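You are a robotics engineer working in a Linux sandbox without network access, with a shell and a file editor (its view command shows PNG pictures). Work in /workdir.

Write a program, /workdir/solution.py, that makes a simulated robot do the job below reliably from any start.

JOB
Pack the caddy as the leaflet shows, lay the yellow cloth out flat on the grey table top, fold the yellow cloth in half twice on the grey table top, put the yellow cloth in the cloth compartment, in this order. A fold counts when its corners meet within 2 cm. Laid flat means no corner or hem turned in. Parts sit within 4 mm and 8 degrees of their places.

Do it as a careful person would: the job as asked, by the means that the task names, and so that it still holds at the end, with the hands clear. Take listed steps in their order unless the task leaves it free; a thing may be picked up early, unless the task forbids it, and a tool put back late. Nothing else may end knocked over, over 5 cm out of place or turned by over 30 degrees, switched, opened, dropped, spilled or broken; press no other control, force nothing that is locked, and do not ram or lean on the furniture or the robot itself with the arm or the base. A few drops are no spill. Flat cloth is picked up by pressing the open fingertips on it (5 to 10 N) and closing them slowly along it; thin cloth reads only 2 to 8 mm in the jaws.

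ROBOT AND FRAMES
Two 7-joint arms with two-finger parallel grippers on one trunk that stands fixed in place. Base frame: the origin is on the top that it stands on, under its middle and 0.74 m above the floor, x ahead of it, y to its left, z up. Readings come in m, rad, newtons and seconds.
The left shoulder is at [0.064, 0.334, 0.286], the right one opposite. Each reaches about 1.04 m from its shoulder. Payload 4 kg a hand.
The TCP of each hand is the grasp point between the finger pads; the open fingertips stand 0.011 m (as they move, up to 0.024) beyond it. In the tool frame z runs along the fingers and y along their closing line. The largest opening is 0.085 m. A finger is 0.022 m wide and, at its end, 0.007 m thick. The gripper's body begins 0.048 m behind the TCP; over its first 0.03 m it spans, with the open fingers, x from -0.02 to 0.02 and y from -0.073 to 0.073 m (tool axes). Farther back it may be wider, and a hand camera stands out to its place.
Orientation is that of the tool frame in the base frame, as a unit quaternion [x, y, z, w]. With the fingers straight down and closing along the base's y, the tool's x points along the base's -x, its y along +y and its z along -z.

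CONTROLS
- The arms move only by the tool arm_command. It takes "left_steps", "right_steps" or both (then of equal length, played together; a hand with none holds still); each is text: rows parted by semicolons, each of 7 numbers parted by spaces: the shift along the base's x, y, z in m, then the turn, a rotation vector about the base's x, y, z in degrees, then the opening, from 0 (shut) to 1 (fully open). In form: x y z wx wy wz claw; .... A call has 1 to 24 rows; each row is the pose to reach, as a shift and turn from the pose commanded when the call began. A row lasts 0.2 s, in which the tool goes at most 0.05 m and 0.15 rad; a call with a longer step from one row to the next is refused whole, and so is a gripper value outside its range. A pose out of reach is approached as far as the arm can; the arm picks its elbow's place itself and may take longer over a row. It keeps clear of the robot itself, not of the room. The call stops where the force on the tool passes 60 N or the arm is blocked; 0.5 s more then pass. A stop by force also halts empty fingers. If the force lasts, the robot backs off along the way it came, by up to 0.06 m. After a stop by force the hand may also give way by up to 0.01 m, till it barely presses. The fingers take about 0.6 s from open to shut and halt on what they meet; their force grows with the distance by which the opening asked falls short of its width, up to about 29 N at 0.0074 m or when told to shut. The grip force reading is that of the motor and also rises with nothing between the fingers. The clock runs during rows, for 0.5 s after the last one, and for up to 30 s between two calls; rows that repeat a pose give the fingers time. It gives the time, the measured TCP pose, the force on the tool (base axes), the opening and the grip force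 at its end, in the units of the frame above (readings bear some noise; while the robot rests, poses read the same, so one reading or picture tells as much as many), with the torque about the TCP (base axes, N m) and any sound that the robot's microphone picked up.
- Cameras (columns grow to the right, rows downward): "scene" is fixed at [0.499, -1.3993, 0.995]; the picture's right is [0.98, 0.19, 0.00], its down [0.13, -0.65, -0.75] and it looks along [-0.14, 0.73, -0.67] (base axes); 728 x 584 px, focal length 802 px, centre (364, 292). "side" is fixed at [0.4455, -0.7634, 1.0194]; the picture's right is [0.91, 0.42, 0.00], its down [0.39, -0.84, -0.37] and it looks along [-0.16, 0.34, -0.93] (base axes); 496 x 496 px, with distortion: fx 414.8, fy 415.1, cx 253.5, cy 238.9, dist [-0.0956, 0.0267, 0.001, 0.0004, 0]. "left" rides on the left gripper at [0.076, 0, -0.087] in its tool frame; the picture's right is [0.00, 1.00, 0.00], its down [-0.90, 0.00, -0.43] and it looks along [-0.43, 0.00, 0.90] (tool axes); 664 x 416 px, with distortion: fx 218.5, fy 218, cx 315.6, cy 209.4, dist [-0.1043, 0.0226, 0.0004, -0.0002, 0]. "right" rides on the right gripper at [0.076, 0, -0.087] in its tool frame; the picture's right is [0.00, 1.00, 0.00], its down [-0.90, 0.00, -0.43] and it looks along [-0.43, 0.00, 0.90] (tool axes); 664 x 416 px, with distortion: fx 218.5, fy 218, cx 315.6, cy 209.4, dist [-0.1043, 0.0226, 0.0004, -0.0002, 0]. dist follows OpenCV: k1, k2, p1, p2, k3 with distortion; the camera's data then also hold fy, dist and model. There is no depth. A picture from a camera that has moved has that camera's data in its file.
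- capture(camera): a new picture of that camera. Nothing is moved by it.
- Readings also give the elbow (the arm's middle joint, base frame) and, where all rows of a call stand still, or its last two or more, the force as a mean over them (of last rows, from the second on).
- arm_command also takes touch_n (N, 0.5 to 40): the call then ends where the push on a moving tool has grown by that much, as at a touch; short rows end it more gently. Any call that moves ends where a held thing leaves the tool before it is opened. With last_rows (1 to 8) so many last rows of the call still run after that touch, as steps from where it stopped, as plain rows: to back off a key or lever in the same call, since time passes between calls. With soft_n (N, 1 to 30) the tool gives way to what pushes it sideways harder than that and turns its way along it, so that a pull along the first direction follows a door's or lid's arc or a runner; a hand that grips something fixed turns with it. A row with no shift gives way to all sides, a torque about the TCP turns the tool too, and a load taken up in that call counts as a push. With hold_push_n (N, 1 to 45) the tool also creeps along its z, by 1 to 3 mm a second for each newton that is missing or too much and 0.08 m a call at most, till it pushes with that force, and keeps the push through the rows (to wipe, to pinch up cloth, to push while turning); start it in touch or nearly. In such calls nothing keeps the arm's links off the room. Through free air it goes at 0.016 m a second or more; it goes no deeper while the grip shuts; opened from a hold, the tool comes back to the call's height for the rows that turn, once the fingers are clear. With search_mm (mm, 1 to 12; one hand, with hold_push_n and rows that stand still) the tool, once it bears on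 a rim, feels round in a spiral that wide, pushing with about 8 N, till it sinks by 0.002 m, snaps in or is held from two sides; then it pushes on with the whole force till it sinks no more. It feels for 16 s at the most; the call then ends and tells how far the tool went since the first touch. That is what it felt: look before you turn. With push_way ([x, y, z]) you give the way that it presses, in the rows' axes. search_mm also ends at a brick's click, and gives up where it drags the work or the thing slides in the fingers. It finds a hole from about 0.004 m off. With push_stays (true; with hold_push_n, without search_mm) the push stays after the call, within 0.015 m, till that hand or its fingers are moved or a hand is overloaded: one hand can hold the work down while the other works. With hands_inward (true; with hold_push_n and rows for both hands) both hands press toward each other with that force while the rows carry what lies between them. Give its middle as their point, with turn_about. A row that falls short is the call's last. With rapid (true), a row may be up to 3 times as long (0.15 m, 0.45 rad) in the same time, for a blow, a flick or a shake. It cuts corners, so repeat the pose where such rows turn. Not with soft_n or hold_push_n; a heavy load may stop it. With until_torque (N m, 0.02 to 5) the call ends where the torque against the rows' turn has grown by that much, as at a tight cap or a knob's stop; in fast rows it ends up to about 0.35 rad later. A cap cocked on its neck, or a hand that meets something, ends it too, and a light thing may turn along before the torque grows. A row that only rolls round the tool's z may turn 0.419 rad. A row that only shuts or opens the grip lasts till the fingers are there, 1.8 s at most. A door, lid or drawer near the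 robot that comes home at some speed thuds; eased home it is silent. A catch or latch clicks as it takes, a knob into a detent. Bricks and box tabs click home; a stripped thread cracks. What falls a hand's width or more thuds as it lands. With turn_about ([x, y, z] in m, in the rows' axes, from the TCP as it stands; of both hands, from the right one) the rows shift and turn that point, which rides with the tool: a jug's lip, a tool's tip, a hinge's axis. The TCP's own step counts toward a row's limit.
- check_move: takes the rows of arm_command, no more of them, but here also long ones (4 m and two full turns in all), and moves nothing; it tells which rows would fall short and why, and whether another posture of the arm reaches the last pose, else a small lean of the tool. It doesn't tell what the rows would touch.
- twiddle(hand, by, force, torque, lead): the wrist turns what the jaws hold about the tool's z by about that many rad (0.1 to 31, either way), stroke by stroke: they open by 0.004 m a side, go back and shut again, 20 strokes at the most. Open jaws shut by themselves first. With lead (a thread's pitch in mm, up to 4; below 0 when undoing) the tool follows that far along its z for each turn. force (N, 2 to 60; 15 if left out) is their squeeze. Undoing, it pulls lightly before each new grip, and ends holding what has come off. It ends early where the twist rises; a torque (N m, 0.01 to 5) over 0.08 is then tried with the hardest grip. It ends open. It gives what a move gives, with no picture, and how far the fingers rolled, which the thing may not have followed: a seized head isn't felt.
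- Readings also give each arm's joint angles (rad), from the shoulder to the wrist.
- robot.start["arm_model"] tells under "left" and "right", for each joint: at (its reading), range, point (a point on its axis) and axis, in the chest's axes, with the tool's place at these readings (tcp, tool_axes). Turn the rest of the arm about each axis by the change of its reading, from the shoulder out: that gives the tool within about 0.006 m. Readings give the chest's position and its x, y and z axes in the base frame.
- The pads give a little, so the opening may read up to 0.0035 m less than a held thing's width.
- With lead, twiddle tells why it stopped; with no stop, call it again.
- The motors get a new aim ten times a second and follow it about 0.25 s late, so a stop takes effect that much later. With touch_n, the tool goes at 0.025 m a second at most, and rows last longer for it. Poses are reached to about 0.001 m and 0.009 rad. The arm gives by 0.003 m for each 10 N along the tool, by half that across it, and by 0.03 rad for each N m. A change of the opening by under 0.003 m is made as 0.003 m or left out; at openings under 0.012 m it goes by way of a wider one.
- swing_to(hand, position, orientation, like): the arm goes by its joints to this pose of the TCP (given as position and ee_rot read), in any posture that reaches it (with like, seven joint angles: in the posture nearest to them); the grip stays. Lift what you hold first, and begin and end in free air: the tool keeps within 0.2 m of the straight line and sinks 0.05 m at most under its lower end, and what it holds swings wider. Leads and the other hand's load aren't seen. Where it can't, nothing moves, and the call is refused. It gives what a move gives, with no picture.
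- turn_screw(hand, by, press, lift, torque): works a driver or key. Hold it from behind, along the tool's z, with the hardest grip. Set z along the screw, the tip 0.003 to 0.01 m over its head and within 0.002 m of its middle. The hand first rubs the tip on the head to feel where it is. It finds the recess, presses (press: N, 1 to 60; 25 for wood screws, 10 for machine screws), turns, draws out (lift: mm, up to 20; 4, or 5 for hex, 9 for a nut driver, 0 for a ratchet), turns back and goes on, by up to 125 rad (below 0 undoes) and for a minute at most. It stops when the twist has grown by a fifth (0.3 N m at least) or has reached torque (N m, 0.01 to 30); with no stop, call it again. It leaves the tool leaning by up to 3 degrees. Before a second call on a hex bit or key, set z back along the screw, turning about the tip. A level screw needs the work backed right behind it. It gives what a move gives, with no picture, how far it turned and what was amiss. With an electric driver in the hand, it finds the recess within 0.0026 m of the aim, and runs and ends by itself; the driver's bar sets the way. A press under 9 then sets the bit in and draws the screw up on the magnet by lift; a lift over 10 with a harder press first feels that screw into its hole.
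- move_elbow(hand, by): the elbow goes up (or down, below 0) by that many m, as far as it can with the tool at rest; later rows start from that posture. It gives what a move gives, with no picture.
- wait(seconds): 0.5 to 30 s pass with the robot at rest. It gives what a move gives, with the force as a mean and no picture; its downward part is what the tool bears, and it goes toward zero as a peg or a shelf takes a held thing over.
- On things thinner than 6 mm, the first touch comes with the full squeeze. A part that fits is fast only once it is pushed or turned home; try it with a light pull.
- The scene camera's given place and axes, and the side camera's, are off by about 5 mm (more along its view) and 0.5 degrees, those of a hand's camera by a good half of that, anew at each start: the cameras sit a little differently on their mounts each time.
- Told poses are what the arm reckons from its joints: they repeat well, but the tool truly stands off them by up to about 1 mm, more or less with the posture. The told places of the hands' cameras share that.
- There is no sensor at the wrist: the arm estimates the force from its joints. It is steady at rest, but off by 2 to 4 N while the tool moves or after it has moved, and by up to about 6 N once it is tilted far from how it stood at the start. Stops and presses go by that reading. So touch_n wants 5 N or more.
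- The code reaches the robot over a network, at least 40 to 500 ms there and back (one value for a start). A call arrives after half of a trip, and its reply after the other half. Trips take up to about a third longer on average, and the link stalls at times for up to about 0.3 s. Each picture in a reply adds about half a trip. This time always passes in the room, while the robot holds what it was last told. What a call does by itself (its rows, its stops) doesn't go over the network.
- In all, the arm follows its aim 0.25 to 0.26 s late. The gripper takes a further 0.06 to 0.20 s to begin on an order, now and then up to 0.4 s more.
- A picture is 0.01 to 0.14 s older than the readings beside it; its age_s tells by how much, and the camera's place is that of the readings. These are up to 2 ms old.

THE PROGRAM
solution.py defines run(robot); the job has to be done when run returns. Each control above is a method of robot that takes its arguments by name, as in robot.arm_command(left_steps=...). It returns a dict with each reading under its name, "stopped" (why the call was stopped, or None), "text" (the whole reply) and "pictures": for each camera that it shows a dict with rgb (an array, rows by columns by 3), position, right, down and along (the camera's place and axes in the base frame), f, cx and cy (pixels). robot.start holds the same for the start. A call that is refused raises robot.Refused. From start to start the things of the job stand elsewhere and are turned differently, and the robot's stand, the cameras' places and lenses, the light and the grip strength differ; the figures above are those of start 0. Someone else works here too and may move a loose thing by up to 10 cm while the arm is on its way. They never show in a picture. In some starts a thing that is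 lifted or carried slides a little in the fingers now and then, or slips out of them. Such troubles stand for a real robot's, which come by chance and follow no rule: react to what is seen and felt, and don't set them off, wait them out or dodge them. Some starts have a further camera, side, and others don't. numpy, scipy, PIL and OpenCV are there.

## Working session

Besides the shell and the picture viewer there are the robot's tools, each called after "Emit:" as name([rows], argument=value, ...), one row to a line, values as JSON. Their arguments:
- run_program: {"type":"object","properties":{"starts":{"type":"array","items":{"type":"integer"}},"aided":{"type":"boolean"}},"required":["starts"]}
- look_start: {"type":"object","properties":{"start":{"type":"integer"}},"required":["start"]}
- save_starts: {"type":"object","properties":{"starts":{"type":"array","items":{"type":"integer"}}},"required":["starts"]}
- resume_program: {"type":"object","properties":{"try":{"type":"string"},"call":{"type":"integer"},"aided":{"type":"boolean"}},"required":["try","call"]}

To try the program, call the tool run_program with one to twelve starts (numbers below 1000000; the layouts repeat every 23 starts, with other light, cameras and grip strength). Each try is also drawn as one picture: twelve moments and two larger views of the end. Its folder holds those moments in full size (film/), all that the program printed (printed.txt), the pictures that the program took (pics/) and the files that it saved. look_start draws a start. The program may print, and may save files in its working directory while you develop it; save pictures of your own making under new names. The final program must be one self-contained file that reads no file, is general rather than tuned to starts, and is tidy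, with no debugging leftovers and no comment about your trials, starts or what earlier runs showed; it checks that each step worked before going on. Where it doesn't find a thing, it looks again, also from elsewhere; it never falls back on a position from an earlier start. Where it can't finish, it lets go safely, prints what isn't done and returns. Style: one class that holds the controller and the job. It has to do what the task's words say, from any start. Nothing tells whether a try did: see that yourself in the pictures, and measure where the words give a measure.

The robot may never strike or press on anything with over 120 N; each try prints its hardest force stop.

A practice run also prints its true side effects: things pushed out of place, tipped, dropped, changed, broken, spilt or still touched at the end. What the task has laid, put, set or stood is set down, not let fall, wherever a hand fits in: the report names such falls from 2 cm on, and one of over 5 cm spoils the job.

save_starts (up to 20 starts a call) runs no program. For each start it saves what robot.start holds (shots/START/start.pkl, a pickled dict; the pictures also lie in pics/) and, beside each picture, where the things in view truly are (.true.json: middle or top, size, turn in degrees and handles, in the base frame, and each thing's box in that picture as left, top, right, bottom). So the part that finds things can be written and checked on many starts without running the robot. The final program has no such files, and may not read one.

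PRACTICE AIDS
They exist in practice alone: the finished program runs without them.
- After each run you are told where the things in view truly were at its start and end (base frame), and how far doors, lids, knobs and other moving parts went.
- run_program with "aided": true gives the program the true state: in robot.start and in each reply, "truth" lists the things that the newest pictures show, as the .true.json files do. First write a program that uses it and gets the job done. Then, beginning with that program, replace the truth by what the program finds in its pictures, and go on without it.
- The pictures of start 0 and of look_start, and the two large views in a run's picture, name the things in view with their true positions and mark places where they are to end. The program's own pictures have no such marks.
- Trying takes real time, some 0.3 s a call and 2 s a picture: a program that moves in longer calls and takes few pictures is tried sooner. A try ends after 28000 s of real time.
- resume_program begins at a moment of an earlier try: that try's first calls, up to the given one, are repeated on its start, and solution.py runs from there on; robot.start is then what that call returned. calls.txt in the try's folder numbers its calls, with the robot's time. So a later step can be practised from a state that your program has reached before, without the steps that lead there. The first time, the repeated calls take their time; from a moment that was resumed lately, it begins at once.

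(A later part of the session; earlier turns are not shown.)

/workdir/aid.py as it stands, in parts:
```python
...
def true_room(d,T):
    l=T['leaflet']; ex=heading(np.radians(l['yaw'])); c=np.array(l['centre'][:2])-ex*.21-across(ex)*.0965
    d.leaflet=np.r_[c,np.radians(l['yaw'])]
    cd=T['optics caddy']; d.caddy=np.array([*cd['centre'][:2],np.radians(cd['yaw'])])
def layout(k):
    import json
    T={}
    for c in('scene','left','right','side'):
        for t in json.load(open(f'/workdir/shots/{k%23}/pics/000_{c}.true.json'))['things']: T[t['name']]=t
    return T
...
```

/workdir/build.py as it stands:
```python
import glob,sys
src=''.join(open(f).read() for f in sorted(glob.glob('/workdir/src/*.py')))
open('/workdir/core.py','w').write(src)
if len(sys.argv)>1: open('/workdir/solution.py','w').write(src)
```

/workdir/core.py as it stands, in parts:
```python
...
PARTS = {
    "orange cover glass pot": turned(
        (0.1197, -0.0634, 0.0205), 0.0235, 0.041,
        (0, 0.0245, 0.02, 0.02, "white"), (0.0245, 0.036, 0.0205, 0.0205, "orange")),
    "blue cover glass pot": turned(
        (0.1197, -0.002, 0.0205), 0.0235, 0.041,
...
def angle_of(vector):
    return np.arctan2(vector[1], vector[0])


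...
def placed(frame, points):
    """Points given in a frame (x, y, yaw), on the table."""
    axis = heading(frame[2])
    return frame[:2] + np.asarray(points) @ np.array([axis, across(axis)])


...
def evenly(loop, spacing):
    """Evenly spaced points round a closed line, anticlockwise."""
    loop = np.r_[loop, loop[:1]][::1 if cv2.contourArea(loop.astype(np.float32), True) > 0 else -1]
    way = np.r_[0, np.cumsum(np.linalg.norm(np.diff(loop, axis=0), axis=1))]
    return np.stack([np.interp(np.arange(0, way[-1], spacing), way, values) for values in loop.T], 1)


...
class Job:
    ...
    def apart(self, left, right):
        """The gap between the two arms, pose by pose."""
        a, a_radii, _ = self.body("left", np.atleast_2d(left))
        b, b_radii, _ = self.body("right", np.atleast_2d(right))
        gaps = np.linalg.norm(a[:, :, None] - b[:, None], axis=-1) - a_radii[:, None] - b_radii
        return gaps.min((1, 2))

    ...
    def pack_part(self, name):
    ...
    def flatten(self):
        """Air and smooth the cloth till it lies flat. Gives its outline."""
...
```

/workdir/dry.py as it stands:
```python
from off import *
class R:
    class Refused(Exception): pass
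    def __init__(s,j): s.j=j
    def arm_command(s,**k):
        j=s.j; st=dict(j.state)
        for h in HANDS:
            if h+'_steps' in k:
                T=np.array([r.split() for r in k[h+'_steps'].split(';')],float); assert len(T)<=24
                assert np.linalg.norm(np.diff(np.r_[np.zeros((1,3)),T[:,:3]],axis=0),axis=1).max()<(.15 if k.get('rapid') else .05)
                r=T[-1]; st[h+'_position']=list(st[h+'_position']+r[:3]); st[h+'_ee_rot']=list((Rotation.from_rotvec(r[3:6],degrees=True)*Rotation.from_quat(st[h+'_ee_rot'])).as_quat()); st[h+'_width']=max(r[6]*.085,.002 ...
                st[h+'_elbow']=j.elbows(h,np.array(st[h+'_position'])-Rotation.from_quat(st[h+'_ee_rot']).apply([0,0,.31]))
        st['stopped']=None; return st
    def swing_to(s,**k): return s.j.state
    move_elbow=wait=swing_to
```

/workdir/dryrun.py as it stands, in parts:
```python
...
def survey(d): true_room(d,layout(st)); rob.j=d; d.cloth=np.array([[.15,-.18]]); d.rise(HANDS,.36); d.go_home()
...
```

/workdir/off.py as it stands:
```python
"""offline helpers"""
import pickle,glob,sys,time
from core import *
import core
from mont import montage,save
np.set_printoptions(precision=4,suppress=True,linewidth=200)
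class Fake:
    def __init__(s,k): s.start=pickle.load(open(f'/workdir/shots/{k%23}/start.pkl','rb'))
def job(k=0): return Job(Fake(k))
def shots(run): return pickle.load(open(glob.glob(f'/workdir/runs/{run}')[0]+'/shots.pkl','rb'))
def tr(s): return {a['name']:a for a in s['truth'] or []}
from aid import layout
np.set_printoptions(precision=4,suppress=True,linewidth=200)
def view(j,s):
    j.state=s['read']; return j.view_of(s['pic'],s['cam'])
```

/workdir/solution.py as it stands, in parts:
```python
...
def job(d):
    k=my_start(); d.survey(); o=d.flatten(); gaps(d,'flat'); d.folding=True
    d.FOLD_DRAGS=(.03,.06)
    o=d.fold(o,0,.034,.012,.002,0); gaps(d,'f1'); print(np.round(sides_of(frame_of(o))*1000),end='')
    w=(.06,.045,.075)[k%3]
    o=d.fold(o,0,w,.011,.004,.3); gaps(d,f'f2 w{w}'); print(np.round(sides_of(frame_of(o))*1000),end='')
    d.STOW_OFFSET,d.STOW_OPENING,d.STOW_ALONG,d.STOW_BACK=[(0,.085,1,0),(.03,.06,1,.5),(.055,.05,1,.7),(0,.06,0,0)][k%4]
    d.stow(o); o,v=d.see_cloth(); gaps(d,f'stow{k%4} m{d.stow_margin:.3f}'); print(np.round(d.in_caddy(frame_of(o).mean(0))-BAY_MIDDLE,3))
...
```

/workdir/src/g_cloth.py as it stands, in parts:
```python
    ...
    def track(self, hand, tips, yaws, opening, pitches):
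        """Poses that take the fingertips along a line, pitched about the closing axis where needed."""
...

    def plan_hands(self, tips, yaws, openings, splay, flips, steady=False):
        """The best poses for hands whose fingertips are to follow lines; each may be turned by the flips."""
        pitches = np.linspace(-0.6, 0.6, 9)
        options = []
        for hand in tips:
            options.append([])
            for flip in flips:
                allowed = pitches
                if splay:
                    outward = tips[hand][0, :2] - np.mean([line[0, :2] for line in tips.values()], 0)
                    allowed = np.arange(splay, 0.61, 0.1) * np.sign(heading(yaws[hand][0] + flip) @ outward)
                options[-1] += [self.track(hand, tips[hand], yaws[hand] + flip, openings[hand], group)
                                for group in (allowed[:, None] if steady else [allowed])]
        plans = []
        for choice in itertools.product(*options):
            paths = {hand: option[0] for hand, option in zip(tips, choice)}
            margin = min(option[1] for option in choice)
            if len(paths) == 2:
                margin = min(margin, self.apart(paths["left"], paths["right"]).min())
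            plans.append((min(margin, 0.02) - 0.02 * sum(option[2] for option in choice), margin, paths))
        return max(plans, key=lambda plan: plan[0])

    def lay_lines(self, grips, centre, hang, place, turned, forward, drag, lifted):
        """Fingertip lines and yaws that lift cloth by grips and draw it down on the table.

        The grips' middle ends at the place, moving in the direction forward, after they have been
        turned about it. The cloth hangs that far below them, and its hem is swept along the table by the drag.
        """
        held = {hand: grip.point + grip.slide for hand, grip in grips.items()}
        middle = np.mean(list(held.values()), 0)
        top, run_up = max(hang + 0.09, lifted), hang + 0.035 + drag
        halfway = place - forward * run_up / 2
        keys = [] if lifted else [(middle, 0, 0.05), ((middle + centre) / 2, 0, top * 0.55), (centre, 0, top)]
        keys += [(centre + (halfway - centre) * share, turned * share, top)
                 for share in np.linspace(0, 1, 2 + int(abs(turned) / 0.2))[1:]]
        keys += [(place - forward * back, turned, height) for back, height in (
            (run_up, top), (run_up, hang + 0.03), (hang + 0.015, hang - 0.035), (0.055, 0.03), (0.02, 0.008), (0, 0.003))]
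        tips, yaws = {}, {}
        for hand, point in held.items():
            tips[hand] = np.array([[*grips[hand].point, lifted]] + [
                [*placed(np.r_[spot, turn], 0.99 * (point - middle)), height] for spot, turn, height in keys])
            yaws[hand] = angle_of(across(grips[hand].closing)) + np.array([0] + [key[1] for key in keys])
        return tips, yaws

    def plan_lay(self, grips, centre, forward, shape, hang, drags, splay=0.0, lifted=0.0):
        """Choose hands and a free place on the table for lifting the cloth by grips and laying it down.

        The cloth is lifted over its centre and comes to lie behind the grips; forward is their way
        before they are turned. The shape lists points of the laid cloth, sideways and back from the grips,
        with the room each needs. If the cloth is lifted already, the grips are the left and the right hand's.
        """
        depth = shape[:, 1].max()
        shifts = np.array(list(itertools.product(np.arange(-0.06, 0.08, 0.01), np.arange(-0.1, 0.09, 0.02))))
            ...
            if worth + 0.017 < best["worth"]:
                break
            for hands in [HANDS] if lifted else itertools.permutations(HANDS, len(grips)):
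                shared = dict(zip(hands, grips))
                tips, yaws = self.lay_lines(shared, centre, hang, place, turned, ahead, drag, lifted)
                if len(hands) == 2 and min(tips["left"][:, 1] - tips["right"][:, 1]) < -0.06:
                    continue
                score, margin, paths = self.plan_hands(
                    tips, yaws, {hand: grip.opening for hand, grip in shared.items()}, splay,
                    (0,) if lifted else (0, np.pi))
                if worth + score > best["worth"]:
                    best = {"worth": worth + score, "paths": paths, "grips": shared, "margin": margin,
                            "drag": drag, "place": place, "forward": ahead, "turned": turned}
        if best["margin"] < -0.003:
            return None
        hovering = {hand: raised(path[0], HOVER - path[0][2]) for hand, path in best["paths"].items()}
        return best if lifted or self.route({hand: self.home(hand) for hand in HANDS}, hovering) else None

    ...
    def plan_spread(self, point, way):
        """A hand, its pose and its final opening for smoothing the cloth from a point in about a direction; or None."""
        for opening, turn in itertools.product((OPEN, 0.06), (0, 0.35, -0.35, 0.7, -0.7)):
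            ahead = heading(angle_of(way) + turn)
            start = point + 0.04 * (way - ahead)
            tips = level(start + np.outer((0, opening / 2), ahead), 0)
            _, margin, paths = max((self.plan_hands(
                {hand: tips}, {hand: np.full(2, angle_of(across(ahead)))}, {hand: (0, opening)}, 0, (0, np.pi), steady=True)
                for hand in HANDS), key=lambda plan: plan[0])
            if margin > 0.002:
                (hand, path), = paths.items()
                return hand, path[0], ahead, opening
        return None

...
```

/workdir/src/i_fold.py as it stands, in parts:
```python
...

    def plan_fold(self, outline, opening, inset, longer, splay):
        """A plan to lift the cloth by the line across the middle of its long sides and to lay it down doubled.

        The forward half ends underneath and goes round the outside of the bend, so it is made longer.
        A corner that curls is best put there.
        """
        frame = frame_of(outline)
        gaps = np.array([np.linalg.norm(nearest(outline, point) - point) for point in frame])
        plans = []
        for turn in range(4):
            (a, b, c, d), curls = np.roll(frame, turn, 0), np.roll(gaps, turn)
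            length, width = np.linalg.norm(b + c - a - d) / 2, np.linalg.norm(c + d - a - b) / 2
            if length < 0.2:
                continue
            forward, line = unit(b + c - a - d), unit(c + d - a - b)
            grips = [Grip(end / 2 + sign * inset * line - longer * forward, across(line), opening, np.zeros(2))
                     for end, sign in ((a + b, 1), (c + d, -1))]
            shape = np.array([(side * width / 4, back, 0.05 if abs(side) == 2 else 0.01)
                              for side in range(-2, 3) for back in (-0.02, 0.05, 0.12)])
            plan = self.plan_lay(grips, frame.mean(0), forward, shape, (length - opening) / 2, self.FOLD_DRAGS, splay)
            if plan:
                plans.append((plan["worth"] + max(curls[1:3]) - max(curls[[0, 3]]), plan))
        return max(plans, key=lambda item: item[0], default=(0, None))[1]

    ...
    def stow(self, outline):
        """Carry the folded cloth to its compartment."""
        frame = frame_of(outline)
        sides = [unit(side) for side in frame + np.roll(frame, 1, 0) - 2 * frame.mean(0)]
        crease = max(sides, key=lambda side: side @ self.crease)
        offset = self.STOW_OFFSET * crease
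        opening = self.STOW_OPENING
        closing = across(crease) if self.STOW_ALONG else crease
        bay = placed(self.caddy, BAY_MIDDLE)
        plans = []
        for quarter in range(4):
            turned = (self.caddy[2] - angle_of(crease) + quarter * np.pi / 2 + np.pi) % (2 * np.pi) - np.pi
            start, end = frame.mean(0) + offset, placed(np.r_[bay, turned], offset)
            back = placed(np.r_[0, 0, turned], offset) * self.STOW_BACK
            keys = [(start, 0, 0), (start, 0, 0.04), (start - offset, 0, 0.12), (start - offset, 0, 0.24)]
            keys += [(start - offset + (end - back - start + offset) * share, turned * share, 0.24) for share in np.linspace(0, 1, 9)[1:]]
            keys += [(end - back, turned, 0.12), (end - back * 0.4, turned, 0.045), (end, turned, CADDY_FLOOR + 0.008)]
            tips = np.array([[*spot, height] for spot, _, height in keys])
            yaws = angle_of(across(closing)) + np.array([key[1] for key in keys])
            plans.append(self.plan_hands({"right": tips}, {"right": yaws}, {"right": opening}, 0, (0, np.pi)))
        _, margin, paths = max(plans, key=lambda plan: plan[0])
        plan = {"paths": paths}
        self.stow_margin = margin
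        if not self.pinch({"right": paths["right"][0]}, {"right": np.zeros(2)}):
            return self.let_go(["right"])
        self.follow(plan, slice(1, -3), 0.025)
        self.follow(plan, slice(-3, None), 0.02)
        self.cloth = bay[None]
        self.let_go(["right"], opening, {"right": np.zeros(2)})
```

```bash
cd /workdir && python3 - <<'E'
g='src/g_cloth.py'
s=open(g).read()
i,j=s.index('    def plan_hands('),s.index('    def lay_lines(')
s=s[:i]+'''    def plan_hands(self, tips, yaws, openings, flips=(0, np.pi), steady=False):
        """The best poses for hands whose fingertips are to follow lines, with their worth and their margin.

        Each hand may be turned by one of the flips. A steady hand keeps one pitch all the way.
        """
        def worth(choice, margin):
            return min(margin, 0.02) - 0.02 * sum(option[2] for option in choice)

        pitches = np.linspace(-0.6, 0.6, 9)
        options = [[self.track(hand, tips[hand], yaws[hand] + flip, openings[hand], allowed)
                    for flip in flips for allowed in (pitches[:, None] if steady else [pitches])] for hand in tips]
        choices = [(choice, min(option[1] for option in choice)) for choice in itertools.product(*options)]
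        best = -np.inf, -np.inf, None
        for choice, margin in sorted(choices, key=lambda item: -worth(*item)):
            if worth(choice, margin) <= best[0] or best[2] and margin < -0.003:
                break
            paths = {hand: option[0] for hand, option in zip(tips, choice)}
            if len(paths) == 2:
                margin = min(margin, self.apart(paths["left"], paths["right"]).min())
            best = max(best, (worth(choice, margin), margin, paths), key=lambda plan: plan[0])
        return best

'''+s[j:]
s=s.replace('drags, splay=0.0, lifted=0.0):','drags, steady=False, lifted=0.0):')
s=s.replace('''for hand, grip in shared.items()}, splay,
                    (0,) if lifted else (0, np.pi))''','''for hand, grip in shared.items()},
                    (0,) if lifted else (0, np.pi), steady)''')
s=s.replace('{hand: (0, opening)}, 0, (0, np.pi), steady=True)','{hand: (0, opening)}, steady=True)')
open(g,'w').write(s)
g='src/i_fold.py'
s=open(g).read()
s=s.replace('longer, splay):','longer):').replace('self.FOLD_DRAGS, splay)','self.FOLD_DRAGS, width < 0.2)').replace('{"right": opening}, 0, (0, np.pi)))','{"right": opening}))')
open(g,'w').write(s)
E
python3 build.py; cat > t20.py <<'E'
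from off import *
from aid import true_room
rng=np.random.default_rng(0)
rect=lambda c,t,w,h:evenly(placed(np.r_[c,t],np.array([(1,1),(-1,1),(-1,-1),(1,-1)])*(w/2,h/2)),.002)
for k in range(0,23,int(sys.argv[1])):
    J=job(k); true_room(J,layout(k)); J.FOLD_DRAGS=(.03,.06); J.packed=list(PARTS)
    c=np.array([.21,-.01])+rng.normal(0,(.02,.02)); a=rng.uniform(-.35,.35); t=time.time()
    p=J.plan_fold(rect(c,a,.281,.281),.034,.012,.002)
    D=lambda p:f"m{p['margin']*1000:.0f} f{np.degrees(angle_of(p['forward'])):.0f} t{np.degrees(p['turned']):.0f} d{p['drag']} {np.round(p['place'],2)} lean{[round(float(np.hypot(*q[0,4:6])),2) for q in p['paths'].values()]}" if p else 'NONE'
    print(k,np.round(c,2),round(np.degrees(a)),D(p),f'{time.time()-t:.1f}s',end=' | '); t=time.time()
    if p:
        p=J.plan_fold(rect(p['place']-p['forward']*.055,angle_of(p['forward']),.143,.281),.06,.014,.004); print(D(p),f'{time.time()-t:.1f}s')
E
python3 t20.py 2
```

```text
0 [ 0.21 -0.01] -18 m25 f0 t18 d0.06 [ 0.29 -0.02] lean[0.15, 0.0] 0.9s | m18 f-150 t-60 d0.06 [ 0.2  -0.03] lean[0.15, 0.45] 4.2s
2 [ 0.21 -0.02] 17 m21 f-165 t-2 d0.06 [ 0.16 -0.02] lean[0.15, 0.0] 0.9s | m13 f-60 t15 d0.06 [ 0.25 -0.05] lean[0.0, 0.3] 7.3s
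4 [0.24 0.01] 2 m22 f0 t-2 d0.06 [ 0.29 -0.02] lean[0.0, 0.15] 2.5s | m4 f60 t-30 d0.06 [0.27 0.05] lean[0.0, 0.15] 7.3s
6 [ 0.18 -0.02] -20 m22 f0 t20 d0.06 [ 0.29 -0.02] lean[0.3, 0.0] 1.7s | m11 f60 t-30 d0.06 [0.25 0.05] lean[0.45, 0.0] 7.5s
8 [ 0.16 -0.01] 9 m20 f-165 t6 d0.06 [ 0.16 -0.02] lean[0.15, 0.15] 2.8s | m21 f-150 t-75 d0.06 [ 0.2  -0.03] lean[0.15, 0.45] 3.5s
10 [ 0.2  -0.02] 2 m16 f0 t-2 d0.06 [ 0.29 -0.02] lean[0.15, 0.15] 2.6s | m-1 f60 t-30 d0.06 [0.25 0.05] lean[0.0, 0.15] 6.8s
12 [0.22 0.01] -19 m25 f0 t19 d0.06 [ 0.29 -0.02] lean[0.15, 0.0] 1.1s | m7 f60 t-30 d0.06 [0.26 0.03] lean[0.0, 0.15] 7.2s
14 [ 0.24 -0.02] 6 m22 f0 t-6 d0.06 [0.29 0.02] lean[0.15, 0.0] 2.6s | m5 f75 t-15 d0.06 [0.24 0.06] lean[0.0, 0.15] 6.2s
16 [ 0.23 -0.01] 20 m20 f-165 t-5 d0.06 [ 0.16 -0.02] lean[0.15, 0.0] 0.9s | m19 f-135 t-60 d0.06 [ 0.2  -0.02] lean[0.15, 0.45] 5.2s
18 [ 0.19 -0.02] 6 m21 f-165 t9 d0.06 [ 0.16 -0.02] lean[0.15, 0.15] 2.5s | m17 f-135 t-60 d0.06 [ 0.18 -0.08] lean[0.15, 0.45] 6.4s
20 [ 0.19 -0.01] -15 m22 f0 t15 d0.06 [ 0.29 -0.02] lean[0.3, 0.0] 1.7s | m21 f-150 t-60 d0.06 [ 0.2  -0.03] lean[0.15, 0.45] 4.4s
22 [ 0.22 -0.01] -8 m25 f0 t8 d0.06 [ 0.29 -0.02] lean[0.15, 0.0] 2.5s | m7 f-75 t15 d0.06 [ 0.24 -0.06] lean[0.15, 0.0] 7.0s
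```

```bash
cd /workdir && sed -i 's/d.FOLD_DRAGS=(.03,.06)/d.FOLD_DRAGS=(.04,)/; s/w,.011,.004,.3)/w,.014,.004)/; s/.034,.012,.002,0)/.034,.012,.002)/' solution.py && python3 - <<'E'
s=open('/workdir/solution.py').read()
s=s.replace('''d.survey(); o=d.flatten()''','''d.survey()
    try:
        for name in PARTS: d.pack_part(name)
    except Unfinished as e: print(e)
    print(f"packed {d.state['time']:.0f}s",list(d.fallen),end=''); o=d.flatten()''')
open('/workdir/solution.py','w').write(s)
E
for k in 5 6 7 8; do python3 dryrun.py $k 041/1:6,8,17 R:.143,.281,-10 R:.143,.143,35 R:.143,.143,5 | cut -c1-60; done; python3 dryrun.py 14 037/14:13,13,13,13,13,13,13,13,13,13,13,13,13,13 041/1:17,17 R:.143,.281,-10 R:.143,.143,35 R:.143,.143,5 | head -3
```

```text
packed 0s []|0:21A|1:38A|2:97g4
flat [35] [[89, -177, 1], [-174, -93, 1], [-91, 179, 1], [17
f1 [47] [[-132, 148, 1], [144, 135, 1], [134, -149, 1], [-14
f2 w0.075 [60] [[-188, 63, 1], [57, 189, 1], [191, -62, 1], 
stow1 m0.025 [74] [[-188, 63, 1], [57, 189, 1], [191, -62, 1
packed 0s []|0:21A|1:38A|2:97g4
flat [38] [[89, -177, 1], [-174, -93, 1], [-91, 179, 1], [17
f1 [51] [[-132, 148, 1], [144, 135, 1], [134, -149, 1], [-14
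f2 w0.06 [66] [[198, -12, 1], [-6, -198, 1], [-200, 10, 1], 
stow2 m0.026 [79] [[198, -12, 1], [-6, -198, 1], [-200, 10, 
packed 0s []|0:21A|1:38A|2:97g4
flat [39] [[89, -177, 1], [-174, -93, 1], [-91, 179, 1], [17
f1 [52] [[-132, 148, 1], [144, 135, 1], [134, -149, 1], [-14
f2 w0.045 [65] [[12, 198, 1], [198, -6, 1], [-10, -200, 1], 
stow3 m0.067 [78] [[12, 198, 1], [198, -6, 1], [-10, -200, 1
packed 0s []|0:21A|1:38A|2:97g4
flat [37] [[89, -177, 1], [-174, -93, 1], [-91, 179, 1], [17
f1 [49] [[-132, 148, 1], [144, 135, 1], [134, -149, 1], [-14
f2 w0.075 [61] [[12, 198, 1], [198, -6, 1], [-10, -200, 1], 
stow0 m0.054 [74] [[12, 198, 1], [198, -6, 1], [-10, -200, 1
packed 0s []|0:91g35s|1:91g35s|2:91g35s|3:91g35s|4:91g35F|5:91g35s|6:91g35s|7:91g35s|8:91g35s|9:91g35F|10:91g35s|11:91g35s|12:91g35s|13:91g35s|14:97g4
flat [155] [[89, -177, 1], [-174, -93, 1], [-91, 179, 1], [177, 92, 1]] 0.97 |15:97g4
f1 [169] [[132, -148, 1], [-144, -135, 1], [-134, 149, 1], [147, 134, 1]] 0.97 [282. 278. 284. 280.]|16:49
```

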